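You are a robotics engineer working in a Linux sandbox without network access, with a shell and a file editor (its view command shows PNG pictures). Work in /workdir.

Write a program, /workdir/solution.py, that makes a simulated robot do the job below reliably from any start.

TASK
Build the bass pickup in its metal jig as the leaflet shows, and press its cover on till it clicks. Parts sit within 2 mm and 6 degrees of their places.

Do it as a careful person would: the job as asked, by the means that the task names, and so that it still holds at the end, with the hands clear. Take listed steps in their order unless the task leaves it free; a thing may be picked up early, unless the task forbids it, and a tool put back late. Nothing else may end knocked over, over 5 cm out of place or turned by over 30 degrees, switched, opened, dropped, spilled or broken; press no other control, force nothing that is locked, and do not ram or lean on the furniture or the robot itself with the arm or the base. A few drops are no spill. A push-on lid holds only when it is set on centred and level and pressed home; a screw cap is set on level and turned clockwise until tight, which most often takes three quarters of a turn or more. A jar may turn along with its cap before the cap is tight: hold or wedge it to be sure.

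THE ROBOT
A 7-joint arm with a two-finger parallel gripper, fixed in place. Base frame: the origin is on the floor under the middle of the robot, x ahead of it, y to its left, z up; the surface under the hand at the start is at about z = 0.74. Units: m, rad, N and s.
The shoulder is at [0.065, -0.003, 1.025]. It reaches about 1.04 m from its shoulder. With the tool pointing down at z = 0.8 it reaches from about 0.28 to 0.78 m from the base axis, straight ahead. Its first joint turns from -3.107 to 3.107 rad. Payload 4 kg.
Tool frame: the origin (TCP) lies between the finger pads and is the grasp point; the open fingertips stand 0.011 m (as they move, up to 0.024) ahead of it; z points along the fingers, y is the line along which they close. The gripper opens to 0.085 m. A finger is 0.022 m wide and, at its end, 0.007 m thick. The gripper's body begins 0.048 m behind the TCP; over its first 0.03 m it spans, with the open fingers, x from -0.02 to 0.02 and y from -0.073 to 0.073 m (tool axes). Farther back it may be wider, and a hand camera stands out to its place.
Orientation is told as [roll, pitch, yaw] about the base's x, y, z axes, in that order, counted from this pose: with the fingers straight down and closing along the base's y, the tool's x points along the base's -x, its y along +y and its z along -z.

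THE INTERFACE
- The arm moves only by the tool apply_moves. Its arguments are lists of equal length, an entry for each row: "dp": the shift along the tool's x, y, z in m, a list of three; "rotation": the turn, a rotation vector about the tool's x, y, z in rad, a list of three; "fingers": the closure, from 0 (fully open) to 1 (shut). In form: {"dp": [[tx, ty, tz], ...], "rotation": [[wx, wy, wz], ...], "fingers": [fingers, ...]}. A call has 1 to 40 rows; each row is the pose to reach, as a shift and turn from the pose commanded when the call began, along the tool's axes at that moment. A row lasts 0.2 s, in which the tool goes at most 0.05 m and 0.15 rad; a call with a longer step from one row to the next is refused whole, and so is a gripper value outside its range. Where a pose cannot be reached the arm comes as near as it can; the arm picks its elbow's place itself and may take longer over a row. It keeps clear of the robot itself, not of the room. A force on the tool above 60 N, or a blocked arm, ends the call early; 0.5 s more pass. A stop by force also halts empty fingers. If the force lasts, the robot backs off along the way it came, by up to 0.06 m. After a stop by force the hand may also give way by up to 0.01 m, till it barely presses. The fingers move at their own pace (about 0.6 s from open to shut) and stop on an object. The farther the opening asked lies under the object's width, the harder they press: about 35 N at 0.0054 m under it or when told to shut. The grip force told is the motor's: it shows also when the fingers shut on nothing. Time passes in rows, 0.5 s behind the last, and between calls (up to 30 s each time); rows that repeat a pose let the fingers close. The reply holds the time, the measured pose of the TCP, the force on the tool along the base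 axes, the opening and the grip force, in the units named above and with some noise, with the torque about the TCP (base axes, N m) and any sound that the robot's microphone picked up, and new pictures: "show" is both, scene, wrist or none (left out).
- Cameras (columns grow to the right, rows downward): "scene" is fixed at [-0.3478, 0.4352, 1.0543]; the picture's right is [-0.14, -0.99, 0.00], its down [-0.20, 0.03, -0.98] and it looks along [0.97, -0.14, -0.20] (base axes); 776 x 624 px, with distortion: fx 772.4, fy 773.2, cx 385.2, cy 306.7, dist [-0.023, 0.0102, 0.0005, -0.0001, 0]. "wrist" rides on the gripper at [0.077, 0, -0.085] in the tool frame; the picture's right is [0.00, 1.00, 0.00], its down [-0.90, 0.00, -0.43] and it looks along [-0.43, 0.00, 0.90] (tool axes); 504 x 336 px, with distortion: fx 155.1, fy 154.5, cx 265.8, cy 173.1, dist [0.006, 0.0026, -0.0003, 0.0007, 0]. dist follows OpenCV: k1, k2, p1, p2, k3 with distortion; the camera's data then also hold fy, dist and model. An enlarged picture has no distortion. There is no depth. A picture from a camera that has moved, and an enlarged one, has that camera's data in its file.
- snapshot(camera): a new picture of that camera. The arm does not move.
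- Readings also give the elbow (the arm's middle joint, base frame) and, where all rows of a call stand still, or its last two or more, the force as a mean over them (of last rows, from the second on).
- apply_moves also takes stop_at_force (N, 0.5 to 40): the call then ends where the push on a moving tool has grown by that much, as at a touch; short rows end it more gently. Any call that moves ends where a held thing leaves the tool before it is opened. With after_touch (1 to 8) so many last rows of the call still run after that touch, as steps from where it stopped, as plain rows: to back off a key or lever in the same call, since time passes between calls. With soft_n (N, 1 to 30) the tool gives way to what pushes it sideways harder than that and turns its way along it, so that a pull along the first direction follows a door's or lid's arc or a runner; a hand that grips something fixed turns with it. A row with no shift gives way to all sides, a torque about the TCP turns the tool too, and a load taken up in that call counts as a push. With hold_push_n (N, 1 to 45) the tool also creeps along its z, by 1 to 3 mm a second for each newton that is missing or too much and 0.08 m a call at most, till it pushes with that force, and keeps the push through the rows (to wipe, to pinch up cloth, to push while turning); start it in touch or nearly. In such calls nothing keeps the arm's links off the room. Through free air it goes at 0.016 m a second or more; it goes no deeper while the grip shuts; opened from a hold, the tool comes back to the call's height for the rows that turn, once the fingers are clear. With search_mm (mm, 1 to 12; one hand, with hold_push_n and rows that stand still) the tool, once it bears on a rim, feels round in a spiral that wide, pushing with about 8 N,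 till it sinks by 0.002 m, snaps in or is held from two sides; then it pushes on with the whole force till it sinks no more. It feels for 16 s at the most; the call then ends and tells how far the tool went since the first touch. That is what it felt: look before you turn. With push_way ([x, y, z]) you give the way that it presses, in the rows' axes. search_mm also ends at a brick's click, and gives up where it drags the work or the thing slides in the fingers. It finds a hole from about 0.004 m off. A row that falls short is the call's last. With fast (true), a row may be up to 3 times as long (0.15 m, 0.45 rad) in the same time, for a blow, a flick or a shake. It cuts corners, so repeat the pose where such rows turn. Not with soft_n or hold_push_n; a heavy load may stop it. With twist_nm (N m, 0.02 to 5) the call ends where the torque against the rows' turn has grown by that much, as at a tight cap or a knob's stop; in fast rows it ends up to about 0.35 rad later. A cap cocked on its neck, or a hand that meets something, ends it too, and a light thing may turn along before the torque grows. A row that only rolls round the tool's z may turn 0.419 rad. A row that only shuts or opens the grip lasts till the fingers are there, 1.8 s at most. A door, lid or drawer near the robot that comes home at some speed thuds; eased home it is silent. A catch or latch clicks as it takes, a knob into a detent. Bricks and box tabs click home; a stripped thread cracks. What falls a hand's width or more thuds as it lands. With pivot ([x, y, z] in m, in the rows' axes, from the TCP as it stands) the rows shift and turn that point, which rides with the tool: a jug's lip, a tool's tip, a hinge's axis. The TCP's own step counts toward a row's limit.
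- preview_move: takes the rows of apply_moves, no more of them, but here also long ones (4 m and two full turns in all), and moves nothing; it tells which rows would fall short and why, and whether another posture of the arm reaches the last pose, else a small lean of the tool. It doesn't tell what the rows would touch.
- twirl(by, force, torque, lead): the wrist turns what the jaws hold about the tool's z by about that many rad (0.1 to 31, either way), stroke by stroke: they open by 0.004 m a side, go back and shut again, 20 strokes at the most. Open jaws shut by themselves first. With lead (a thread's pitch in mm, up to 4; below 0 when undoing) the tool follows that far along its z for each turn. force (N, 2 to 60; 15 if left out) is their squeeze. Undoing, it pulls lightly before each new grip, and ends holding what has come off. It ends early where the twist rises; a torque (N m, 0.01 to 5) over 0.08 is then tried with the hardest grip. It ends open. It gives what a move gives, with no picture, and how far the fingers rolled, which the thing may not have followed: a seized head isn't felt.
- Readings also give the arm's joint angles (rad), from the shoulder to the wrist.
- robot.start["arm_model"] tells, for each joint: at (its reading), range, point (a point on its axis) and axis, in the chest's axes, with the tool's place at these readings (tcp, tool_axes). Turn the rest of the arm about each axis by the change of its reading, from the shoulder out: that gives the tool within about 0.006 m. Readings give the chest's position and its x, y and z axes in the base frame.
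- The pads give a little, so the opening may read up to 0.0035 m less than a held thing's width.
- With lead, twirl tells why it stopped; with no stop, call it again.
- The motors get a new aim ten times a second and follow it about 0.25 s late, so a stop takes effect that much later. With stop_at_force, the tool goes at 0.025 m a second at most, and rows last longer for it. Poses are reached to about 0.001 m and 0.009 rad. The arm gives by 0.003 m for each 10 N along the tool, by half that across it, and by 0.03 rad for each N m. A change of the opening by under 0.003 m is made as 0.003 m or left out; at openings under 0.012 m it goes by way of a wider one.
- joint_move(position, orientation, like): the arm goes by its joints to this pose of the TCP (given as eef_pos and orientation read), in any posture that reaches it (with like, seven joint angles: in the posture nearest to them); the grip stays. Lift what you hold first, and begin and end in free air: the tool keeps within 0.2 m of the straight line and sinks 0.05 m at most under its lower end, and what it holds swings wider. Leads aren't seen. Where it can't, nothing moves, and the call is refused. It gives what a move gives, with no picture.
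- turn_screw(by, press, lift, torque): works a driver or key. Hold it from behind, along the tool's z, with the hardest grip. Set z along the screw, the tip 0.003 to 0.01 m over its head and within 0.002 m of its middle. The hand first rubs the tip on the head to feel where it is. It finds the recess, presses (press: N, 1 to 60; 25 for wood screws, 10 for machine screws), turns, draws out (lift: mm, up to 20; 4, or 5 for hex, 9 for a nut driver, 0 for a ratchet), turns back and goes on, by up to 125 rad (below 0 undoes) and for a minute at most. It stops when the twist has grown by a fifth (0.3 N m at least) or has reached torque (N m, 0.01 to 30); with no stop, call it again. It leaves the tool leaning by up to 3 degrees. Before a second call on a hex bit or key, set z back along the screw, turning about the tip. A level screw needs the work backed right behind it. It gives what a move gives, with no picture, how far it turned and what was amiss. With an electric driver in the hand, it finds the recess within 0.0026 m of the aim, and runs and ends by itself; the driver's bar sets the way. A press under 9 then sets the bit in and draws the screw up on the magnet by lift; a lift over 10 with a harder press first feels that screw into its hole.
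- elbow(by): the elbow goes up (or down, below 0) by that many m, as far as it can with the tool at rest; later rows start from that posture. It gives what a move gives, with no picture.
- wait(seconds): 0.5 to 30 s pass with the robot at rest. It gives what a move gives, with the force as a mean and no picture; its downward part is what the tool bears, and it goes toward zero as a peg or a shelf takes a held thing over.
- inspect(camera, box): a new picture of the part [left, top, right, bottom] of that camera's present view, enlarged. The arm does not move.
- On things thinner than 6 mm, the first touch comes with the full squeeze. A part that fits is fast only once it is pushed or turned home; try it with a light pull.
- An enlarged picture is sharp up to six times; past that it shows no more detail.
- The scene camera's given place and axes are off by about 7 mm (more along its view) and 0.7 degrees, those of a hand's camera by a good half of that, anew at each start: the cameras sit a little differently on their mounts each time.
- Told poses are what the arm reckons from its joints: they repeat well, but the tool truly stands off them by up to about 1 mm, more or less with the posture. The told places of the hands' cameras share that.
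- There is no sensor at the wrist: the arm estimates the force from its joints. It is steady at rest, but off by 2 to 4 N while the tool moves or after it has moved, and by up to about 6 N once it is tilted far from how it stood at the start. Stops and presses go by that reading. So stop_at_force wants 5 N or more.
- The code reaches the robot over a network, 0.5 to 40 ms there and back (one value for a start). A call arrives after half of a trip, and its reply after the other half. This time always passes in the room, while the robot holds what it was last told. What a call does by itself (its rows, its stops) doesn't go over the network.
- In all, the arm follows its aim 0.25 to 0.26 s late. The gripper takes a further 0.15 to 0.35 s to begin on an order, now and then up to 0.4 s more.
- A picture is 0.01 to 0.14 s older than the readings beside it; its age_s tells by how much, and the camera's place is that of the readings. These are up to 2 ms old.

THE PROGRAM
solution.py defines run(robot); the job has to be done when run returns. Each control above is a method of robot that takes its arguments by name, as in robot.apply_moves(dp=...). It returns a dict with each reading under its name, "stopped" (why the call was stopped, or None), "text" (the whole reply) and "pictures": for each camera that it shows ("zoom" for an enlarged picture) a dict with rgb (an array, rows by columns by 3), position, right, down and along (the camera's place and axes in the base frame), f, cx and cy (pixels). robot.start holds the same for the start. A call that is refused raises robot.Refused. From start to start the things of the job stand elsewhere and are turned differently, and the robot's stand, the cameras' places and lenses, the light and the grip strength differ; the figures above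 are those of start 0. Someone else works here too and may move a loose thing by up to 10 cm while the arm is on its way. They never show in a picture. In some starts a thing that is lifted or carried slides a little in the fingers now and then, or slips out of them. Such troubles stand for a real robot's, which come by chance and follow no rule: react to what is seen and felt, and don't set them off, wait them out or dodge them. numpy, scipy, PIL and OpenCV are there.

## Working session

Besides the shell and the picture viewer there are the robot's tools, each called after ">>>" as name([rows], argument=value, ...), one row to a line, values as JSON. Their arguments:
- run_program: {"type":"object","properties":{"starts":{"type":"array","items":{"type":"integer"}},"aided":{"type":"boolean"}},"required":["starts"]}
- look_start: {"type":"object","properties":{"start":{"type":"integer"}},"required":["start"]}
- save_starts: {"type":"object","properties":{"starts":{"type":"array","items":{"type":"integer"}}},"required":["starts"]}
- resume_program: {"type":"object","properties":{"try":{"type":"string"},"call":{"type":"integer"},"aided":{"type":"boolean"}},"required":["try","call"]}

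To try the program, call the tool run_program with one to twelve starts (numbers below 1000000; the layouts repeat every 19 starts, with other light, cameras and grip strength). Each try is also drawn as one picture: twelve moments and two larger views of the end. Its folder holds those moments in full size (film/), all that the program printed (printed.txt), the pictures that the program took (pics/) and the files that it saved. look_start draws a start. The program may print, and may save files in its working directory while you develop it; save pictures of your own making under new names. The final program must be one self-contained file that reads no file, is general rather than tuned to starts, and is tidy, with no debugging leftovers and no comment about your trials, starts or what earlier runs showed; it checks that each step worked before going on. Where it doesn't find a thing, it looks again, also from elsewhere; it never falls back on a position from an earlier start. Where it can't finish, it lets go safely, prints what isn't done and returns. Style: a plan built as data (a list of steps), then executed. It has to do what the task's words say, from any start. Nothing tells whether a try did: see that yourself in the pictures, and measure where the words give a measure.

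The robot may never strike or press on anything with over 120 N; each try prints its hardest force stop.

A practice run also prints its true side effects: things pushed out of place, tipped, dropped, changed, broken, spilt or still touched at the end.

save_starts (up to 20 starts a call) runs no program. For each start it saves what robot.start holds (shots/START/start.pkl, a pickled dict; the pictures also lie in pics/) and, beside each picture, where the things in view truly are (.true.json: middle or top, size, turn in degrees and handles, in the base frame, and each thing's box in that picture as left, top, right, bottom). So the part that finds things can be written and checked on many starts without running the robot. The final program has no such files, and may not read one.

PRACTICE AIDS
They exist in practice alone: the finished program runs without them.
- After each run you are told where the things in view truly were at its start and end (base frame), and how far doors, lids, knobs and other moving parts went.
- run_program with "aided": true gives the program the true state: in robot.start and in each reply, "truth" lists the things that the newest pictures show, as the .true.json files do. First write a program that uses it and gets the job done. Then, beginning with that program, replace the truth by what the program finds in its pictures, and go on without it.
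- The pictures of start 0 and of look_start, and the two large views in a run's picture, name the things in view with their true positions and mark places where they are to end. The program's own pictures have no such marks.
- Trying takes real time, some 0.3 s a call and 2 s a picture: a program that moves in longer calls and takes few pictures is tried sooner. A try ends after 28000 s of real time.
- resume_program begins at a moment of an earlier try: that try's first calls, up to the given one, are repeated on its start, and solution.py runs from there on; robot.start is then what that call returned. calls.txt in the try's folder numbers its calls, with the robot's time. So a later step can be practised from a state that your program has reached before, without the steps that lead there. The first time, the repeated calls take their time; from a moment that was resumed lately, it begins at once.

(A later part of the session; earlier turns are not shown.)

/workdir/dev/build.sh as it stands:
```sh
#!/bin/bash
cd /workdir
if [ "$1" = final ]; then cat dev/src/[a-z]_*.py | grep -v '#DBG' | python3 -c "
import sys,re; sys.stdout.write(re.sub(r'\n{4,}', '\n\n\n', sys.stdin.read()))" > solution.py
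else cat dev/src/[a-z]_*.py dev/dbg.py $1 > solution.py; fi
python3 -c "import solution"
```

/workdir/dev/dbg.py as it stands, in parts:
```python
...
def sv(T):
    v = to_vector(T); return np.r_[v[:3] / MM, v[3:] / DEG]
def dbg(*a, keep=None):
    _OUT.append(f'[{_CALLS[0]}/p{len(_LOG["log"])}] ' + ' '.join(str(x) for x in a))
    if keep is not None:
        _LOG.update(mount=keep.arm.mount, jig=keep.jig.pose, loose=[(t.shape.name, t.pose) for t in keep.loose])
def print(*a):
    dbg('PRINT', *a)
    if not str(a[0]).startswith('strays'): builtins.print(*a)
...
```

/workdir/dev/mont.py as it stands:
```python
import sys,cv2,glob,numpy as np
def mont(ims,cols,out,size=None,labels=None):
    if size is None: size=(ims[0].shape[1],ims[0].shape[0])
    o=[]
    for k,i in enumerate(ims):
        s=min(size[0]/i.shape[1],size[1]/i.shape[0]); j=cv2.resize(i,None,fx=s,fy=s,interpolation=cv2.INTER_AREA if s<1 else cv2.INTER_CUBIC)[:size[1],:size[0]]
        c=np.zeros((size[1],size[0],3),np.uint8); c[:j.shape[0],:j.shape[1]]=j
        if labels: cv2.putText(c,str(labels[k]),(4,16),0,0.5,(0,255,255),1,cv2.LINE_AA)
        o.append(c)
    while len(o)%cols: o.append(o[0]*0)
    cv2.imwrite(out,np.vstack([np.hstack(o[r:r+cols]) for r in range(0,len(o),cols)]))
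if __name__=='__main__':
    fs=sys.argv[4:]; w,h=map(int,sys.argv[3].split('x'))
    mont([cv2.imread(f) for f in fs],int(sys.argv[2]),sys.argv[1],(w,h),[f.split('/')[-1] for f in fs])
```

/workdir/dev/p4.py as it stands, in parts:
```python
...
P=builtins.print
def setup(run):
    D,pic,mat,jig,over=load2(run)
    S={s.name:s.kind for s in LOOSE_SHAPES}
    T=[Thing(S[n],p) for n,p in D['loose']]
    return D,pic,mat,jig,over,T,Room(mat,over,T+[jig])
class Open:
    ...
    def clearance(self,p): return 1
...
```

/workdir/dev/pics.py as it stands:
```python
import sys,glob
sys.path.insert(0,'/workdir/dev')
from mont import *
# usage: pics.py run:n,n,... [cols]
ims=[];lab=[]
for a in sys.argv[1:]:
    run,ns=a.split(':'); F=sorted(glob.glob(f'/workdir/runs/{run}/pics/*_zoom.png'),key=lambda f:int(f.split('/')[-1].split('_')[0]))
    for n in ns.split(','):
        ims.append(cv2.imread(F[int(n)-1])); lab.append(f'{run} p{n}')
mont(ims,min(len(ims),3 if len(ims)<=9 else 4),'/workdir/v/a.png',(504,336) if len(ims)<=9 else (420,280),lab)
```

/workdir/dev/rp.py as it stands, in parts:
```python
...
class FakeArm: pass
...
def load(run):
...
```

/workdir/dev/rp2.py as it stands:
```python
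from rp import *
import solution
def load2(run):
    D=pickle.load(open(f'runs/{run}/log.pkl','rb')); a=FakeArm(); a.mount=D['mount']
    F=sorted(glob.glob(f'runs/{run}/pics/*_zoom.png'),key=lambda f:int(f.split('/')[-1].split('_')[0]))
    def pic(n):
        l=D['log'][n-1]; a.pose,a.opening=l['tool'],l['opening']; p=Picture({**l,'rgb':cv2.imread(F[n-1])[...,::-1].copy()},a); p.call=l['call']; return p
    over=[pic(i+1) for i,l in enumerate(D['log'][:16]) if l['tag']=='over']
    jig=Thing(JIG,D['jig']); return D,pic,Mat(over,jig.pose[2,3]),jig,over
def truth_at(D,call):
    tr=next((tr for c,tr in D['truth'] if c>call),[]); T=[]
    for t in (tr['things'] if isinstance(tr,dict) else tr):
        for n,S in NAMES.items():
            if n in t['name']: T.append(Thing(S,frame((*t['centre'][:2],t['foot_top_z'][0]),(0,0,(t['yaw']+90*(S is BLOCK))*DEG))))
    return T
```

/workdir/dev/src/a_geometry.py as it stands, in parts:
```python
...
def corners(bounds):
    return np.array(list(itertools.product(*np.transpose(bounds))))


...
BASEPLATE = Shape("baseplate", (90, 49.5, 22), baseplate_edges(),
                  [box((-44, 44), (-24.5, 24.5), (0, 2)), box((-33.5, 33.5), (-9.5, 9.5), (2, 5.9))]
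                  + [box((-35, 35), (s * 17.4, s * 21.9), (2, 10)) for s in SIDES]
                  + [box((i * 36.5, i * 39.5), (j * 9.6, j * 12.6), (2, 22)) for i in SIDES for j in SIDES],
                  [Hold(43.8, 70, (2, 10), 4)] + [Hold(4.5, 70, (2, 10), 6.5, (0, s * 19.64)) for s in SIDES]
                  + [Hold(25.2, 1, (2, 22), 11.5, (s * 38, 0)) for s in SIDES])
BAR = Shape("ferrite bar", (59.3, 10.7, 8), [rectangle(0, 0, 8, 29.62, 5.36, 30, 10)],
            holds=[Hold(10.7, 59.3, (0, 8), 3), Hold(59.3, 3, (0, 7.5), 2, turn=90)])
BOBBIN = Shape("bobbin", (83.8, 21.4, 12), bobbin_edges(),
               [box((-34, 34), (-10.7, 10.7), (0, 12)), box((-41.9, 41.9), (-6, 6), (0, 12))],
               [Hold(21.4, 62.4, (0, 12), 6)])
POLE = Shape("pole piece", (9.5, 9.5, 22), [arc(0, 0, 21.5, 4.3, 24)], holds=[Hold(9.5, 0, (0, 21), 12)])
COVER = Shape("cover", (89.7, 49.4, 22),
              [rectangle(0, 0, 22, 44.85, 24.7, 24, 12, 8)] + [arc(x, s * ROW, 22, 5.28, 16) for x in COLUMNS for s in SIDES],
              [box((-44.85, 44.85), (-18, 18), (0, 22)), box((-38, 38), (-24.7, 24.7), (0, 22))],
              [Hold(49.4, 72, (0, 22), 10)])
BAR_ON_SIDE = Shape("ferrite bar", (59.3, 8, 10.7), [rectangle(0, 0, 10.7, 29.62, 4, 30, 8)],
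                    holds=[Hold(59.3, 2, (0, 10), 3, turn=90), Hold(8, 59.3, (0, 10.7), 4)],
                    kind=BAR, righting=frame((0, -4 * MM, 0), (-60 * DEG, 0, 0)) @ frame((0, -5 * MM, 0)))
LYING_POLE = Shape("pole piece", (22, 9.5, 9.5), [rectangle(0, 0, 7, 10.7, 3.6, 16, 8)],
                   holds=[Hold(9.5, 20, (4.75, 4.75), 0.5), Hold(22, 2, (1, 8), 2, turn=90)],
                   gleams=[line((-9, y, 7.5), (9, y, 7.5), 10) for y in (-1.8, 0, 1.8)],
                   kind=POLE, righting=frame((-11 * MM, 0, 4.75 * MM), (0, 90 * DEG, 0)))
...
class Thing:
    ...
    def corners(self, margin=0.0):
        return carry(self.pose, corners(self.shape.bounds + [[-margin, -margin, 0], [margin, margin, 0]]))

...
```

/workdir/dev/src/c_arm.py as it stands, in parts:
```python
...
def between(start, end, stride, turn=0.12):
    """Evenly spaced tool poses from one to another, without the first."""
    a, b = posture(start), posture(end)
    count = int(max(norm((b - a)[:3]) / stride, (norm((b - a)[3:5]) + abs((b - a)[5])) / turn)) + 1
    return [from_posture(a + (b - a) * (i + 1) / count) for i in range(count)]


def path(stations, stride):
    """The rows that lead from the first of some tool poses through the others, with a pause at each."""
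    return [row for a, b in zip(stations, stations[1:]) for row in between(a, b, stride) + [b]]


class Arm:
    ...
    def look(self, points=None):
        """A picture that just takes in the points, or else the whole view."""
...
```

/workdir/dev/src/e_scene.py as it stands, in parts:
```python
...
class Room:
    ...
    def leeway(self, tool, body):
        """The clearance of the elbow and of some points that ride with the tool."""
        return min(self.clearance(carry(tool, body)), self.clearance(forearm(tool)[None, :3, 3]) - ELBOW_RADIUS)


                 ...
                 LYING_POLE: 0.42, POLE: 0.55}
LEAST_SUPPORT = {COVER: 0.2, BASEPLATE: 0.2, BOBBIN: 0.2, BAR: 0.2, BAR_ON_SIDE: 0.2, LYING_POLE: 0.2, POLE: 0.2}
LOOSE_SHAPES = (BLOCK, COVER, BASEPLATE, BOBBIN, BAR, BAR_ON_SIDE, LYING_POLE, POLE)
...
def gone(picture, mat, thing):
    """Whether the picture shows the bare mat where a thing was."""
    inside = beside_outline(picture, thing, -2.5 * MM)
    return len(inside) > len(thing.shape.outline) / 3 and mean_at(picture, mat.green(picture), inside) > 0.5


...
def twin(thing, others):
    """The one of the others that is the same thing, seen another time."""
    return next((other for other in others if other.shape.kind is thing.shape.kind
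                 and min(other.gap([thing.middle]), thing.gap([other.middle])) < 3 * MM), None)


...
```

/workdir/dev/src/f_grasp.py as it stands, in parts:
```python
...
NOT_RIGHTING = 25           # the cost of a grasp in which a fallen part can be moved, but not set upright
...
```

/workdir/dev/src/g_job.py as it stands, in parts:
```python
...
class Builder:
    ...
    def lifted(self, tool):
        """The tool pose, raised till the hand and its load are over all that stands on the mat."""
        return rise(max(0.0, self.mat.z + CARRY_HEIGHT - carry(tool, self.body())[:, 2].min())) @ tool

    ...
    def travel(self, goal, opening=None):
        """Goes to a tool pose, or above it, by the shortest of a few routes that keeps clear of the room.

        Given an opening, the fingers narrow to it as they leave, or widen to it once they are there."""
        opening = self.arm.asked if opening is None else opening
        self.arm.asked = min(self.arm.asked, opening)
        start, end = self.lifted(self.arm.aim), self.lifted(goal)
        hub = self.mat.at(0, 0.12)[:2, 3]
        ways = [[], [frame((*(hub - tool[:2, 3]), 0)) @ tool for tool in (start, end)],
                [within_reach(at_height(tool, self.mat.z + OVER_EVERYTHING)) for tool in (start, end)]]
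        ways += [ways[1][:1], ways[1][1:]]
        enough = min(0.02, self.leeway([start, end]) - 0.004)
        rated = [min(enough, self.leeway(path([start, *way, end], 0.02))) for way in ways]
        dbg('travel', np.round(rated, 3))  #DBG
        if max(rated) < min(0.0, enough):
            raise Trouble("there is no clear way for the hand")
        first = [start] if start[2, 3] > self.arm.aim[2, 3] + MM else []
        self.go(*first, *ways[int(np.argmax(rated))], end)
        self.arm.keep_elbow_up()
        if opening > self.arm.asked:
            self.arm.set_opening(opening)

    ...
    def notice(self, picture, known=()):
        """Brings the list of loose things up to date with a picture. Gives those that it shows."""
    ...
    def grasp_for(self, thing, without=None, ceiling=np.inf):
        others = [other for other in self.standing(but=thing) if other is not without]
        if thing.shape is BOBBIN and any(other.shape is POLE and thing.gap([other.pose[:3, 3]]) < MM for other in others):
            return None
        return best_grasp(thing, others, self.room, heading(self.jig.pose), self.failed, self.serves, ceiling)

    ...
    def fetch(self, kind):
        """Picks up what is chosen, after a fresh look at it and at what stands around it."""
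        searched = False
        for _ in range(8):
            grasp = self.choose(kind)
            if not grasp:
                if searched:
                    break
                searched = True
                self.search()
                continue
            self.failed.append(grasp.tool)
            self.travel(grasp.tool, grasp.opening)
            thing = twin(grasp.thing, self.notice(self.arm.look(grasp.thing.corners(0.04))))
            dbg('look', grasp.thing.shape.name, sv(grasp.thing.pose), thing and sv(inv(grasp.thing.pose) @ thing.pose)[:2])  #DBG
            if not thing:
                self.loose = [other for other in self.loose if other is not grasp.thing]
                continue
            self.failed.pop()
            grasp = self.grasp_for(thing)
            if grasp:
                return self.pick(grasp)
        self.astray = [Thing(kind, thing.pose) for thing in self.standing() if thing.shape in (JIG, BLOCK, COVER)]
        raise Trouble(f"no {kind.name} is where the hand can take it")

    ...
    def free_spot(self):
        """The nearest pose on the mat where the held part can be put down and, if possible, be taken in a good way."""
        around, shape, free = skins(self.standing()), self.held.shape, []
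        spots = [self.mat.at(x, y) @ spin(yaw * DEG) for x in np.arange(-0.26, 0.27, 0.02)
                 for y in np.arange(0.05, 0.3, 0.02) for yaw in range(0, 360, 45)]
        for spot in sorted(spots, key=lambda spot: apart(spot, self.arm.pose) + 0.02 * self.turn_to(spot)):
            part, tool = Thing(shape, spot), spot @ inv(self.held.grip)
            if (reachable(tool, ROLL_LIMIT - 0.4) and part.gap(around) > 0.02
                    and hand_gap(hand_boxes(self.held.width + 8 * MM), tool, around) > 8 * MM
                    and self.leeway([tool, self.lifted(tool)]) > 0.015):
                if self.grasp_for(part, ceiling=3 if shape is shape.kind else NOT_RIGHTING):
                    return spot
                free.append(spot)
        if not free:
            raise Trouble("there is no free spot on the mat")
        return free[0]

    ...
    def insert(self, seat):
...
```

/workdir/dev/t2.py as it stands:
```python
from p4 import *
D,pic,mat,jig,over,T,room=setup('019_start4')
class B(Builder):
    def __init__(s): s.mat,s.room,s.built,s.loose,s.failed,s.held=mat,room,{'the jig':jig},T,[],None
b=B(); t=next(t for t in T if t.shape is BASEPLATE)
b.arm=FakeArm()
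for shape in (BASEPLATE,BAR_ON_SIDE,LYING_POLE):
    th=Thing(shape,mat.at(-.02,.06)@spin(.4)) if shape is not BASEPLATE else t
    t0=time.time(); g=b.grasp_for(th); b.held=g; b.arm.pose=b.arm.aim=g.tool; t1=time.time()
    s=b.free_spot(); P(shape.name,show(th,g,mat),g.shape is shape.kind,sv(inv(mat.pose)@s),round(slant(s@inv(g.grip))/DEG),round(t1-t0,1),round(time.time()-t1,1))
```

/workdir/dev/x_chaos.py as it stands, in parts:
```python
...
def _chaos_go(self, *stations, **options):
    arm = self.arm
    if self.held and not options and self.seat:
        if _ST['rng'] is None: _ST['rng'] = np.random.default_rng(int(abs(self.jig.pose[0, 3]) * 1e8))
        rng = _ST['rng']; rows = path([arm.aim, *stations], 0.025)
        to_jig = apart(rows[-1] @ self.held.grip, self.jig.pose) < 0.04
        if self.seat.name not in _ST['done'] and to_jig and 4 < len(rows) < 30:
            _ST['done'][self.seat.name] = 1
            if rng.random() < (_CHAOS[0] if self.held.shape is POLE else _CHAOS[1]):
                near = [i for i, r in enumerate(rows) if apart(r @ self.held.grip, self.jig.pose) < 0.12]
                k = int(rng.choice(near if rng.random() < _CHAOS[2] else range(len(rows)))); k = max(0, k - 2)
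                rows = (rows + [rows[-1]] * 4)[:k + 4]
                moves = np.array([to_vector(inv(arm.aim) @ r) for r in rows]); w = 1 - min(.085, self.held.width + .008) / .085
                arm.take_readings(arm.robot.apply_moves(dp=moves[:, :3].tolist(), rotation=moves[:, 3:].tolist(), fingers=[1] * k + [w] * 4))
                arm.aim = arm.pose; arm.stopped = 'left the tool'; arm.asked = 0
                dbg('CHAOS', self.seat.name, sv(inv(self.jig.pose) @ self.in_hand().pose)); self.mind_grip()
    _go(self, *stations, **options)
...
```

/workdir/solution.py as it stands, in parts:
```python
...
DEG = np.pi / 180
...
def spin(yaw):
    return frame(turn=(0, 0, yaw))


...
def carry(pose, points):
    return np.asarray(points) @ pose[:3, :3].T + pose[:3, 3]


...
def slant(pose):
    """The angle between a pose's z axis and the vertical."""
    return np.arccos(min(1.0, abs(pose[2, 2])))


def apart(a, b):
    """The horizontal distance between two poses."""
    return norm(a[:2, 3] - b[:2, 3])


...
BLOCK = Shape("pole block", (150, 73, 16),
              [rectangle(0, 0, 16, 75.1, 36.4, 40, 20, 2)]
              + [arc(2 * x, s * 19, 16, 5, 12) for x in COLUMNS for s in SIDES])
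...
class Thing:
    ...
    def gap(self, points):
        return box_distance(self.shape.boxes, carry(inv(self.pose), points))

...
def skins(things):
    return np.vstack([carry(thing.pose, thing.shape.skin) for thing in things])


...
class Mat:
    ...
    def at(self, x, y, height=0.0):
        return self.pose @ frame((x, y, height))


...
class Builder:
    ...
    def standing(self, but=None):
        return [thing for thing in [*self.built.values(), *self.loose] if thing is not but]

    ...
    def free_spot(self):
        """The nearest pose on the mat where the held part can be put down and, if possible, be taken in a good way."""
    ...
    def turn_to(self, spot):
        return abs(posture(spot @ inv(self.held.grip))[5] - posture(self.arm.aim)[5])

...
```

View /workdir/v/a.png

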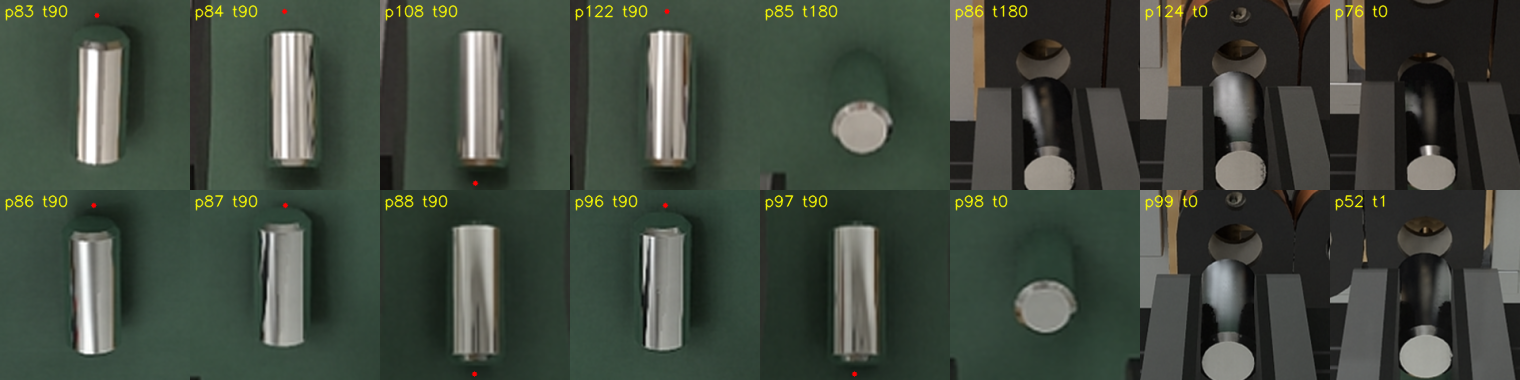

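```bash
cd /workdir; cat > /tmp/e.py <<'E'
import sys; sys.path.insert(0,'dev'); from ed import *
sub('e_scene.py','{COVER: 0.2, BASEPLATE: 0.2, BOBBIN: 0.2, BAR: 0.2, BAR_ON_SIDE: 0.2, LYING_POLE: 0.2, POLE: 0.2}','{COVER: 0.22, BASEPLATE: 0.18, BOBBIN: 0.27, BAR: 0.25, BAR_ON_SIDE: 0.25, LYING_POLE: 0.22, POLE: 0.35}')
sub('g_job.py','''            thing = twin(grasp.thing, self.notice(self.arm.look(grasp.thing.corners(0.04))))
''','''            picture = self.arm.look(grasp.thing.corners(0.04))
            thing = twin(grasp.thing, self.notice(picture))
''','''                self.loose = [other for other in self.loose if other is not grasp.thing]
                continue
''','''                self.loose = [other for other in self.loose if other is not grasp.thing]
                if gone(picture, self.mat, grasp.thing):
                    continue
                return self.astray.append(grasp.thing)
''','''                    and self.leeway([tool, self.lifted(tool)]) > 0.015):
                if self.grasp_for(part, ceiling=3 if shape is shape.kind else NOT_RIGHTING):
''','''                    and self.leeway([tool, self.lifted(tool)]) > 0.015):
                if (self.grasp_for(part, ceiling=3 if shape is shape.kind else NOT_RIGHTING)
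                        and self.leeway(between(self.lifted(self.arm.aim), self.lifted(tool), 0.02)) > 0):
''','''        ways += [ways[1][:1], ways[1][1:]]
''','''        ways[2:2] = [ways[1][:1], ways[1][1:]]
''')
E
python3 /tmp/e.py; sed -i 's/4 < len(rows) < 30/3 < len(rows) < 40/; s/_CHAOS = .*/_CHAOS = (0.2, 0.85, 0.7)/' dev/x_chaos.py; dev/build.sh dev/x_chaos.py; cat > dev/lg.sh <<'E'
#!/bin/bash
# key events of a run
grep "CHAOS\|retrieve\|PRINT T\|PRINT N\|cand.*True\|aside\|Error\|real time\|look.*None${2:+\\|$2}" /workdir/runs/$1/dbg.txt | sed -E 's/Trying to set in//; s/(\.[0-9])[0-9]/\1/g; s/  +/ /g; s/\[ /[/g' | cut -c1-${W:-120}
E
chmod +x dev/lg.sh; python3 dev/t2.py 2>&1 | tail -12 | cut -c1-150
```

```text
  File "/workdir/dev/t2.py", line 9, in <module>
    t0=time.time(); g=b.grasp_for(th); b.held=g; b.arm.pose=b.arm.aim=g.tool; t1=time.time()
                      ~~~~~~~~~~~^^^^
  File "/workdir/solution.py", line 1302, in grasp_for
    return best_grasp(thing, others, self.room, heading(self.jig.pose), self.failed, self.serves, ceiling)
  File "/workdir/solution.py", line 1085, in best_grasp
    grasp.cost += REGRASPING * (square and not serves(grasp))
                                               ~~~~~~^^^^^^^
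  File "/workdir/solution.py", line 1305, in serves
    return grasp.shape is not self.seat.shape or self.release_height(grasp) is not None
                              ^^^^^^^^^
AttributeError: 'B' object has no attribute 'seat'
```

```bash
cd /workdir; cat > dev/t11.py <<'E'
# righting of lying poles: how many regrasps, how long, which routes
from p4 import *
import solution as S
class B(Builder):
    def __init__(s): pass
run=sys.argv[1]; D,pic,mat,jig,over,T,room=setup(run); rng=np.random.default_rng(int(sys.argv[2]))
for k in range(8):
    b=B(); b.mat,b.room,b.built,b.failed,b.arm=mat,room,{'the jig':jig},[],FakeArm(); b.serves=lambda g:True; b.held=None; b.arm.asked=.02
    b.loose=[t for t in T if t.shape in (BLOCK,COVER) or t.shape is POLE and rng.random()<.5]
    while True:
        th=Thing(LYING_POLE,mat.at(rng.uniform(-.3,.3),rng.uniform(.02,.33))@spin(rng.uniform(0,6.28)))
        if th.gap(skins(b.standing()))>.002 and all(o.gap(skins([th]))>.001 for o in b.standing()) and room.clearance(skins([th]))>0: break
    o=f'{carry(inv(mat.pose),th.middle)[:2]}'
    for i in range(4):
        t0=time.time(); g=b.grasp_for(th)
        if not g: o+=' NONE'; break
        b.held=g; b.arm.pose=b.arm.aim=g.tool; sp=b.free_spot(); t=sp@inv(g.grip)
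        o+=f' | c{g.cost:.0f} sl{slant(g.tool)/DEG:.0f} d{apart(sp,th.pose):.2f} turn{b.turn_to(sp)/DEG:.0f} lee{b.leeway(between(b.lifted(g.tool),b.lifted(t),.02)):.2f} {time.time()-t0:.0f}s'
        th=Thing(g.shape,sp); b.held=None
        if g.shape is POLE: break
    P(o)
E
timeout 500 python3 dev/t11.py 021_start9 1 & timeout 500 python3 dev/t11.py 021_start3 2; wait
```

```text
[0.15 0.19] | c27 sl0 d0.02 turn16 lee0.08 25s | c17 sl48 d0.02 turn225 lee0.11 6s
[0.15 0.11] | c21 sl48 d0.04 turn95 lee0.07 4s
[0.01 0.06] | c18 sl48 d0.02 turn44 lee0.03 5s
[0.08 0.28] | c15 sl48 d0.08 turn147 lee0.06 4s
[0.11 0.26] | c28 sl0 d0.03 turn24 lee0.10 13s | c15 sl48 d0.07 turn135 lee0.08 4s
[-0.14  0.02] | c14 sl48 d0.05 turn97 lee0.03 4s
[-0.21  0.17] | c15 sl48 d0.02 turn142 lee0.07 4s
[-0.17  0.28] | c25 sl0 d0.01 turn68 lee0.01 17s | c16 sl48 d0.07 turn135 lee0.01 5s
[-0.21  0.15] | c26 sl0 d0.01 turn16 lee0.03 9s | c14 sl48 d0.02 turn225 lee0.10 4s
[0.23 0.26] | c27 sl0 d0.01 turn24 lee0.01 6s | c18 sl48 d0.08 turn90 lee0.01 4s
[0.21 0.22] | c25 sl0 d0.01 turn34 lee0.04 19s | c15 sl48 d0.02 turn90 lee0.05 3s
[-0.17  0.05] | c13 sl48 d0.01 turn149 lee0.09 3s
[-0.06  0.08] | c26 sl0 d0.01 turn17 lee0.16 11s | c18 sl48 d0.02 turn90 lee0.03 6s
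[0.15 0.2 ] | c27 sl0 d0.02 turn3 lee0.06 10s | c17 sl48 d0.02 turn135 lee0.06 5s
[0.17 0.02] | c19 sl48 d0.03 turn17 lee0.06 5s
[-0.07  0.13] | c25 sl0 d0.06 turn8 lee0.09 9s | c20 sl48 d0.00 turn225 lee0.06 5s
```

```bash
cd /workdir; dev/build.sh dev/x_chaos.py
```

```text
(no output)
```

>>> run_program(starts=[4,12,13,14,6], aided=true)

```text
start 4: the program ran to its end; ended at 1285 s after 614 calls; force stops 0; side effects: none; picture: runs/023_start4/film.png
truly, at the start (base frame, m): brass baseplate middle [0.319, 0.562, 0.751], turned -42.0 degrees; grey ferrite bar middle [0.257, 0.369, 0.744], turned -28.0 degrees; wound bobbin middle [0.366, 0.269, 0.746], turned 127.0 degrees; wound bobbin middle [0.217, 0.424, 0.746], turned 32.0 degrees; steel pole piece middle [0.58, 0.181, 0.751], turned 14.0 degrees; steel pole piece middle [0.407, 0.284, 0.751], turned 22.0 degrees; steel pole piece middle [0.437, 0.156, 0.751], turned -66.0 degrees; steel pole piece middle [0.392, 0.519, 0.751], turned 80.0 degrees; steel pole piece middle [0.627, 0.382, 0.751], turned -121.0 degrees; steel pole piece middle [0.256, 0.312, 0.751], turned -130.0 degrees; steel pole piece middle [0.399, 0.152, 0.751], turned -118.0 degrees; steel pole piece middle [0.28, 0.259, 0.751], turned -108.0 degrees; cream bass pickup cover middle [0.53, 0.457, 0.751], turned 155.0 degrees; hand brush middle [0.05, 0.594, 0.889], turned -43.0 degrees; pole block middle [0.501, 0.253, 0.748], turned -45.0 degrees
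truly, at the end (base frame, m): brass baseplate middle [0.433, 0.405, 0.769], turned 135.0 degrees; wound bobbin middle [0.441, 0.413, 0.775], turned 135.0 degrees; wound bobbin middle [0.425, 0.398, 0.775], turned 135.0 degrees; steel pole piece middle [0.447, 0.407, 0.772], turned 28.0 degrees; steel pole piece middle [0.421, 0.434, 0.772], turned 29.0 degrees; steel pole piece middle [0.405, 0.418, 0.772], turned 90.0 degrees; steel pole piece middle [0.432, 0.391, 0.772], turned 53.0 degrees; steel pole piece middle [0.418, 0.405, 0.772], turned -160.0 degrees; steel pole piece middle [0.461, 0.393, 0.772], turned -121.0 degrees; steel pole piece middle [0.445, 0.378, 0.772], turned -120.0 degrees; steel pole piece middle [0.434, 0.42, 0.772], turned -103.0 degrees; cream bass pickup cover middle [0.494, 0.448, 0.765], turned 145.0 degrees; pole block middle [0.501, 0.253, 0.748], turned -45.0 degrees
Trying to set in the baseplate: the baseplate left the fingers.
Trying to set in the baseplate: the fingers did not close on the baseplate.
Trying to set in the ferrite bar: the ferrite bar left the fingers.
Trying to set in the ferrite bar: the ferrite bar is not in its seat.
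Trying to set in the rear bobbin: the bobbin left the fingers.
Trying to set in the rear bobbin: the rear bobbin is not in its seat.
Trying to set in the front bobbin: the bobbin left the fingers.
Trying to set in the front bobbin: the front bobbin is not in its seat.
Trying to set in pole 1 of the rear bobbin: the pole piece left the fingers.
Trying to set in pole 1 of the rear bobbin: pole 1 of the rear bobbin is not in its seat.
Trying to set in the cover: the cover left the fingers.
Trying to set in the cover: the cover is not in its seat.
Trying to set in the cover: no cover is where the hand can take it.
Trying to set in the cover: no cover is where the hand can take it.
Trying to set in the cover: no cover is where the hand can take it.
Trying to set in the cover: no cover is where the hand can take it.
Trying to set in the cover: no cover is where the hand can take it.
Trying to set in the cover: no cover is where the hand can take it.
Not done: set in the cover; press the cover till it clicks; take the hand away.

start 12: the program ran to its end; ended at 537 s after 241 calls; force stops 0; side effects: none; picture: runs/023_start12/film.png
truly, at the start (base frame, m): brass baseplate middle [0.367, 0.631, 0.751], turned 22.0 degrees; grey ferrite bar middle [0.365, 0.332, 0.744], turned 121.0 degrees; wound bobbin middle [0.333, 0.457, 0.746], turned 150.0 degrees; wound bobbin middle [0.261, 0.389, 0.746], turned -67.0 degrees; steel pole piece middle [0.425, 0.546, 0.751], turned 135.0 degrees; steel pole piece middle [0.689, 0.371, 0.751], turned 77.0 degrees; steel pole piece middle [0.589, 0.386, 0.751], turned 34.0 degrees; steel pole piece middle [0.515, 0.523, 0.751], turned -2.0 degrees; steel pole piece middle [0.413, 0.355, 0.751],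 turned 59.0 degrees; steel pole piece middle [0.439, 0.301, 0.751], turned 65.0 degrees; steel pole piece middle [0.611, 0.487, 0.751], turned -43.0 degrees; steel pole piece middle [0.445, 0.181, 0.751], turned 123.0 degrees; cream bass pickup cover middle [0.604, 0.199, 0.751], turned 87.0 degrees; pole block middle [0.536, 0.289, 0.748], turned -45.0 degrees
truly, at the end (base frame, m): brass baseplate middle [0.469, 0.441, 0.769], turned -45.0 degrees; grey ferrite bar middle [0.472, 0.436, 0.769], turned 142.0 degrees; wound bobbin middle [0.333, 0.457, 0.746], turned 150.0 degrees; wound bobbin middle [0.261, 0.392, 0.746], turned -45.0 degrees; steel pole piece middle [0.425, 0.546, 0.751], turned 135.0 degrees; steel pole piece middle [0.689, 0.371, 0.751], turned 77.0 degrees; steel pole piece middle [0.589, 0.386, 0.751], turned 34.0 degrees; steel pole piece middle [0.515, 0.523, 0.751], turned -2.0 degrees; steel pole piece middle [0.413, 0.355, 0.751], turned 59.0 degrees; steel pole piece middle [0.439, 0.301, 0.751], turned 65.0 degrees; steel pole piece middle [0.611, 0.487, 0.751], turned -43.0 degrees; steel pole piece middle [0.445, 0.181, 0.751], turned 123.0 degrees; cream bass pickup cover middle [0.604, 0.199, 0.751], turned 87.0 degrees; pole block middle [0.536, 0.289, 0.748], turned -45.0 degrees; bass pickup leaflet middle [0.694, 0.587, 0.873], turned -43.0 degrees
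Trying to set in the baseplate: the baseplate left the fingers.
Trying to set in the ferrite bar: the arm fell short of its aim (it was not stopped).
Trying to set in the ferrite bar: no ferrite bar is where the hand can take it.
Trying to set in the ferrite bar: the fingers did not close on the ferrite bar.
Trying to set in the ferrite bar: the fingers did not close on the ferrite bar.
Trying to set in the ferrite bar: the fingers did not close on the ferrite bar.
Trying to set in the ferrite bar: the fingers did not close on the ferrite bar.
Trying to set in the ferrite bar: the fingers did not close on the ferrite bar.
Trying to set in the ferrite bar: no ferrite bar is where the hand can take it.
Not done: set in the ferrite bar; set in the rear bobbin; set in the front bobbin; set in pole 1 of the rear bobbin; set in pole 2 of the rear bobbin; set in pole 3 of the rear bobbin; set in pole 4 of the rear bobbin; set in pole 1 of the front bobbin; set in pole 2 of the front bobbin; set in pole 3 of the front bobbin; set in pole 4 of the front bobbin; set in the cover; press the cover till it clicks; take the hand away.

start 13: the program ran to its end; ended at 390 s after 161 calls; force stops 0; side effects: none; picture: runs/023_start13/film.png
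truly, at the start (base frame, m): grey ferrite bar middle [0.238, 0.448, 0.744], turned -59.0 degrees; wound bobbin middle [0.202, 0.561, 0.746], turned 49.0 degrees; wound bobbin middle [0.483, 0.581, 0.746], turned -178.0 degrees; steel pole piece middle [0.582, 0.488, 0.751], turned -14.0 degrees; steel pole piece middle [0.532, 0.443, 0.751], turned -62.0 degrees; steel pole piece middle [0.143, 0.567, 0.751], turned -126.0 degrees; steel pole piece middle [0.412, 0.247, 0.751], turned 0.0 degrees; steel pole piece middle [0.535, 0.539, 0.751], turned 89.0 degrees; steel pole piece middle [0.385, 0.662, 0.751], turned 104.0 degrees; steel pole piece middle [0.335, 0.62, 0.751], turned -111.0 degrees; steel pole piece middle [0.295, 0.596, 0.751], turned -13.0 degrees; cream bass pickup cover middle [0.314, 0.385, 0.751], turned 26.0 degrees; pole block middle [0.465, 0.359, 0.748], turned -45.0 degrees
truly, at the end (base frame, m): brass baseplate middle [0.317, 0.767, 0.751], turned -143.0 degrees; grey ferrite bar middle [0.238, 0.448, 0.744], turned -59.0 degrees; wound bobbin middle [0.202, 0.561, 0.746], turned 49.0 degrees; wound bobbin middle [0.483, 0.581, 0.746], turned -178.0 degrees; steel pole piece middle [0.582, 0.488, 0.751], turned -14.0 degrees; steel pole piece middle [0.532, 0.443, 0.751], turned -62.0 degrees; steel pole piece middle [0.143, 0.567, 0.751], turned -126.0 degrees; steel pole piece middle [0.412, 0.247, 0.751], turned 0.0 degrees; steel pole piece middle [0.535, 0.539, 0.751], turned 89.0 degrees; steel pole piece middle [0.385, 0.662, 0.751], turned 104.0 degrees; steel pole piece middle [0.335, 0.62, 0.751], turned -111.0 degrees; steel pole piece middle [0.295, 0.596, 0.751], turned -13.0 degrees; cream bass pickup cover middle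 [0.314, 0.385, 0.751], turned 26.0 degrees; pole block middle [0.465, 0.359, 0.748], turned -45.0 degrees
Trying to set in the baseplate: no baseplate is where the hand can take it.
Trying to set in the baseplate: the fingers did not close on the baseplate.
Trying to set in the baseplate: the fingers did not close on the baseplate.
Trying to set in the baseplate: the fingers did not close on the baseplate.
Trying to set in the baseplate: the fingers did not close on the baseplate.
Trying to set in the baseplate: the fingers did not close on the baseplate.
Trying to set in the baseplate: the fingers did not close on the baseplate.
Trying to set in the baseplate: the fingers did not close on the baseplate.
Not done: set in the baseplate; set in the ferrite bar; set in the rear bobbin; set in the front bobbin; set in pole 1 of the rear bobbin; set in pole 2 of the rear bobbin; set in pole 3 of the rear bobbin; set in pole 4 of the rear bobbin; set in pole 1 of the front bobbin; set in pole 2 of the front bobbin; set in pole 3 of the front bobbin; set in pole 4 of the front bobbin; set in the cover; press the cover till it clicks; take the hand away.

start 14: the program ran to its end; ended at 1358 s after 649 calls; force stops 0; side effects: none; picture: runs/023_start14/film.png
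truly, at the start (base frame, m): brass baseplate middle [0.266, 0.313, 0.751], turned 73.0 degrees; grey ferrite bar middle [0.456, 0.53, 0.744], turned -142.0 degrees; wound bobbin middle [0.258, 0.638, 0.746], turned 36.0 degrees; wound bobbin middle [0.202, 0.558, 0.746], turned 92.0 degrees; steel pole piece middle [0.341, 0.202, 0.751], turned -80.0 degrees; steel pole piece middle [0.225, 0.384, 0.751], turned -113.0 degrees; steel pole piece middle [0.616, 0.28, 0.751], turned 173.0 degrees; steel pole piece middle [0.626, 0.326, 0.751], turned -64.0 degrees; steel pole piece middle [0.202, 0.477, 0.751], turned -53.0 degrees; steel pole piece middle [0.357, 0.349, 0.751], turned 83.0 degrees; steel pole piece middle [0.528, 0.455, 0.751], turned 123.0 degrees; steel pole piece middle [0.324, 0.413, 0.751], turned 26.0 degrees; cream bass pickup cover middle [0.522, 0.214, 0.751], turned 145.0 degrees; pole block middle [0.43, 0.324, 0.748], turned -45.0 degrees; bass pickup leaflet middle [0.614, 0.597, 0.873], turned -47.0 degrees
truly, at the end (base frame, m): brass baseplate middle [0.363, 0.476, 0.769], turned 135.0 degrees; wound bobbin middle [0.355, 0.467, 0.775], turned 135.0 degrees; wound bobbin middle [0.37, 0.483, 0.775], turned 135.0 degrees; steel pole piece middle [0.335, 0.488, 0.772], turned -28.0 degrees; steel pole piece middle [0.351, 0.503, 0.772], turned -42.0 degrees; steel pole piece middle [0.364, 0.49, 0.772], turned 90.0 degrees; cream bass pickup cover middle [0.381, 0.448, 0.785], turned 154.0 degrees; pole block middle [0.43, 0.324, 0.748], turned -45.0 degrees; bass pickup leaflet middle [0.614, 0.597, 0.873], turned -47.0 degrees
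Trying to set in the baseplate: the baseplate left the fingers.
Trying to set in the baseplate: the fingers did not close on the baseplate.
Trying to set in the baseplate: the fingers did not close on the baseplate.
Trying to set in the baseplate: the fingers did not close on the baseplate.
Trying to set in the baseplate: the fingers did not close on the baseplate.
Trying to set in the ferrite bar: the ferrite bar left the fingers.
Trying to set in the ferrite bar: the ferrite bar left the fingers.
Trying to set in the front bobbin: there is no clear way for the hand.
Trying to set in the front bobbin: the bobbin left the fingers.
Trying to set in pole 3 of the rear bobbin: the pole piece left the fingers.
Trying to set in pole 3 of the rear bobbin: pole 3 of the rear bobbin is not in its seat.
Trying to set in the cover: the cover left the fingers.
Trying to set in the cover: the arm fell short of its aim (it was not stopped).
Trying to set in the cover: the cover is not in its seat.
Trying to set in the cover: the arm fell short of its aim (stopped in row 3: the held thing left the tool; the commanded pose is now the measured one).
Trying to set in the cover: no cover is where the hand can take it.
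Trying to set in the cover: no cover is where the hand can take it.
Trying to set in the cover: no cover is where the hand can take it.
Trying to set in the cover: no cover is where the hand can take it.
Not done: set in the cover; press the cover till it clicks; take the hand away.

start 6: the program ran to its end; ended at 1480 s after 603 calls; force stops 0; side effects: none; picture: runs/023_start6/film.png
truly, at the start (base frame, m): brass baseplate middle [0.222, 0.434, 0.751], turned -132.0 degrees; grey ferrite bar middle [0.306, 0.419, 0.744], turned 44.0 degrees; wound bobbin middle [0.357, 0.291, 0.746], turned -12.0 degrees; wound bobbin middle [0.248, 0.27, 0.746], turned -146.0 degrees; steel pole piece middle [0.261, 0.21, 0.751], turned -20.0 degrees; steel pole piece middle [0.47, 0.036, 0.751], turned -44.0 degrees; steel pole piece middle [0.315, 0.36, 0.751], turned 19.0 degrees; steel pole piece middle [0.447, 0.221, 0.751], turned -63.0 degrees; steel pole piece middle [0.622, 0.21, 0.751], turned -128.0 degrees; steel pole piece middle [0.155, 0.369, 0.751], turned 141.0 degrees; steel pole piece middle [0.305, 0.217, 0.751], turned 59.0 degrees; steel pole piece middle [0.342, 0.385, 0.751], turned 156.0 degrees; cream bass pickup cover middle [0.385, 0.122, 0.751], turned -58.0 degrees; pole block middle [0.501, 0.183, 0.748], turned -45.0 degrees; hand brush middle [0.05, 0.523, 0.889], turned -43.0 degrees; bass pickup leaflet middle [0.558, 0.518, 0.873], turned -57.0 degrees
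truly, at the end (base frame, m): brass baseplate middle [0.433, 0.335, 0.769], turned -45.0 degrees; wound bobbin middle [0.441, 0.343, 0.775], turned -45.0 degrees; wound bobbin middle [0.426, 0.327, 0.775], turned -45.0 degrees; steel pole piece middle [0.432, 0.321, 0.772], turned -12.0 degrees; steel pole piece middle [0.421, 0.363, 0.772], turned -55.0 degrees; steel pole piece middle [0.419, 0.334, 0.772], turned 0.0 degrees; steel pole piece middle [0.434, 0.349, 0.772], turned -60.0 degrees; steel pole piece middle [0.461, 0.322, 0.772], turned -125.0 degrees; steel pole piece middle [0.406, 0.348, 0.772], turned -89.0 degrees; steel pole piece middle [0.448, 0.336, 0.772], turned 64.0 degrees; steel pole piece middle [0.446, 0.307, 0.772], turned -149.0 degrees; cream bass pickup cover middle [0.433, 0.335, 0.772], turned -45.0 degrees; pole block middle [0.501, 0.183, 0.748], turned -45.0 degrees; bass pickup leaflet middle [0.558, 0.518, 0.873], turned -57.0 degrees
Trying to set in the baseplate: the baseplate left the fingers.
Trying to set in the ferrite bar: the ferrite bar left the fingers.
Trying to set in the ferrite bar: the arm fell short of its aim (it was not stopped).
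Trying to set in the ferrite bar: the ferrite bar has shifted too far in the fingers.
Trying to set in the front bobbin: the bobbin left the fingers.
Trying to set in pole 3 of the rear bobbin: the pole piece left the fingers.
Trying to set in pole 4 of the rear bobbin: the pole piece left the fingers.
Trying to set in pole 4 of the rear bobbin: the pole piece left the fingers.
Trying to set in pole 2 of the front bobbin: the camera does not get round the pole piece.
Trying to set in pole 2 of the front bobbin: the pole piece left the fingers.
Trying to set in the cover: the cover left the fingers.
Trying to set in the cover: the fingers did not close on the cover.
The pickup is built and its cover has clicked.
```

```bash
cd /workdir; echo 13; dev/lg.sh 023_start13 survey | head -9; echo 12; dev/lg.sh 023_start12 "look ferr\|pick\|shut" | sed -n '1,30p' | grep -v "cand"; python3 - <<'E'
import sys; sys.path.insert(0,'dev')
from p4 import *
D,pic,mat,jig,over,T,room=setup('023_start13')
P(carry(inv(mat.pose),(.317,.767,.74)),mat.half_width,mat.depth,sv(inv(mat.pose)@room.leaflet))
E
```

```text
13
[45/p24] survey [397.5 511.4 739.6 0. 0. -44.8] ['pol', 'pol', 'pol', 'bas', 'bob', 'pol', 'pol', 'pol', 'pol', 'bob', '
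[57/p33] PRINT the baseplate: no baseplate is where the hand can take it.
[64/p36] cand 0.02 0.2 0.1 [434.0 472.9 765.1 -12.0 4.0 42.7] True
[64/p36] retrieve baseplate [464.3 360.0 739.7 0. 0. 44.9] [434.0 472.9 765.1 -12.0 4.0 42.7]
[69/p36] PRINT the baseplate: the fingers did not close on the baseplate.
[77/p39] cand 0.02 0.2 0.2 [429.3 479.6 756.0 -0.0 -1.3 45.1] True
[77/p39] retrieve baseplate [434.0 472.9 765.1 -12.0 4.0 42.7] [429.3 479.6 756.0 -0.0 -1.3 45.1]
[82/p39] PRINT the baseplate: the fingers did not close on the baseplate.
[90/p42] cand 0.02 0.2 0.2 [429.1 479.4 755.6 -0.0 -1.6 45.3] True
12
[48/p25] pick [0. 18.0 33.8 0. 179.0 18.8] cost 14.5 open 16 slant 12
[54/p25] shut 4.9 [-1.1 -0.9 -0.2] [0.0 -0.2 -0.2 -0.0 0.1 0.0]
[58/p25] aside [345.5 561.2 740.0 0. 0. -0.0] 2.1 [-1.3 -0.7 1.7]
[63/p26] pick [0. 0. 26.1 0. 180. 0. ] cost 1.5 open 56 slant 0
[67/p26] shut 43.3 [-1.1 -1.6 -1.3] [-0.2 -0.0 0.2 -0.2 0.2 -0.0]
[69/p26] CHAOS the baseplate [0.1 -0.7 52.3 0.1 0.1 -0.0]
[69/p26] PRINT the baseplate: the baseplate left the fingers.
[74/p28] look ferrite bar [364.7 333.3 740.2 0. 0. 120.6] [-0.6 0.5]
[74/p28] pick [-0. -0. 27.5 0. -180. -0. ] cost 0.1 open 23 slant 0
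[78/p28] shut 11.0 [0.4 -0.7 -2.7] [0.1 0.0 0.3 0. -0.2 0.2]
[92/p32] PRINT the ferrite bar: the arm fell short of its aim (it was not stopped).
[106/p41] PRINT the ferrite bar: no ferrite bar is where the hand can take it.
[115/p44] retrieve ferrite bar [603.2 198.0 740.3 0. -0. 86.9] None
[121/p47] retrieve ferrite bar [535.3 288.4 740.3 0. 0. 44.7] [510.6 398.3 764.6 -2.7 6.5 49.6]
[121/p47] pick [9.7 0.1 23.1 106.6 -106.6 -34.6] cost 9.8 open 71 slant 25
[126/p47] shut 0.0 [-0.5 -1. -1.4] [-0.4 -0.1 0.2 0.1 -0.2 -0.2]
[127/p47] PRINT the ferrite bar: the fingers did not close on the ferrite bar.
[136/p50] retrieve ferrite bar [510.6 398.3 764.6 -2.7 6.5 49.6] [473.2 436.7 765.8 1.7 -0.6 135.1]
[136/p50] pick [-0.0 0. 28.5 0. -180. -0. ] cost 3.9 open 23 slant 1
[140/p50] shut 0.0 [-1.3 1.1 2.6] [0.4 0.5 -1.3 -0.1 -0.1 0.1]
[141/p50] PRINT the ferrite bar: the fingers did not close on the ferrite bar.
[149/p53] retrieve ferrite bar [473.2 436.7 765.8 1.7 -0.6 135.1] [473.6 436.2 762.6 -4.8 2.0 134.1]
[149/p53] pick [18.8 -0. 30.4 -0. -180. -0. ] cost 13.9 open 23 slant 4
[153/p53] shut 0.0 [-2.5 0.4 1.2] [0.6 0.4 -1.6 -0.1 -0.1 0.1 ]
[154/p53] PRINT the ferrite bar: the fingers did not close on the ferrite bar.
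[162/p56] retrieve ferrite bar [473.6 436.2 762.6 -4.8 2.0 134.1] [474.0 436.6 763.2 -5.6 2.2 134.2]
[-0.3   0.36  0.  ] 0.3428529157858798 0.7759332921864088 [-22.85 426.25   0.   -24.96  -1.7    7.65]
```

```bash
cd /workdir; sed -n '/78\/p28\] shut/,/92\/p32\] PRINT/p' runs/023_start12/dbg.txt | sed -E 's/(\.[0-9])[0-9]/\1/g; s/  +/ /g' | cut -c1-130 | head -30; python3 dev/pics.py 023_start12:29,30,31,32,49,50 023_start13:8,9,10,32,33,6; python3 -c "
import pickle; D=pickle.load(open('/workdir/runs/023_start13/log.pkl','rb')); print([(n,p[:2,3].round(3)) for n,p in D['loose'] if 'base' in n])"
```

```text
[78/p28] shut 11.0 [ 0.4 -0.7 -2.7] [ 0.1 0.0 0.3 0. -0.2 0.2]
[79/p28] travel [0.0 0.0 0.0 0.0 0.0]
[81/p29] held [ 0.5 0.1 0.0 -0.0 -0. -0.0] 0.8
[81/p29] guide [ 0.8 -0.1 0.0 0. 0. 0.1] 0.3
[81/p29] off [-0.6 0.5 31.3 -0.0 -0. -0.3]
[83/p30] held [ 0. -0.0 -0.0 0.0 0.0 0.0] 0.8
[83/p30] guide [-0.5 0.0 -0. -0. 0. -0.1] 0.3
[83/p30] off [ 1.3 -0.5 6.1 0.1 0.0 -0.1]
[85/p31] held [-0.0 0.0 0.0 -0.0 -0.1 -0.0] 0.7
[85/p31] guide [ 1.8 -0.0 0.0 0. 0. 0.0] 0.4
[85/p31] off [-2.2 0.5 5.9 -0.0 -0.0 -0.2]
[87/p32] held [-0.0 -0.0 -0.0 -0.0 0.1 0.0] 0.7
[87/p32] guide [ 0.1 -0.2 0.0 -0. 0. 0.2] 0.3
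[87/p32] off [ 1.8 0.6 6.2 -0.0 0.1 -0.3]
[89/p32] lower 2.0 short 3.9 [-0.0 0.8] [-0.9 -1.3 4.3] None
[90/p32] felt [ 4.8 1.8 3.3 0.2 -0.8 1.0] [-3.2 2.1 7. ] None
[92/p32] PRINT Trying to set in the ferrite bar: the arm fell short of its aim (it was not stopped).
[('baseplate', array([0.317, 0.768]))]
```

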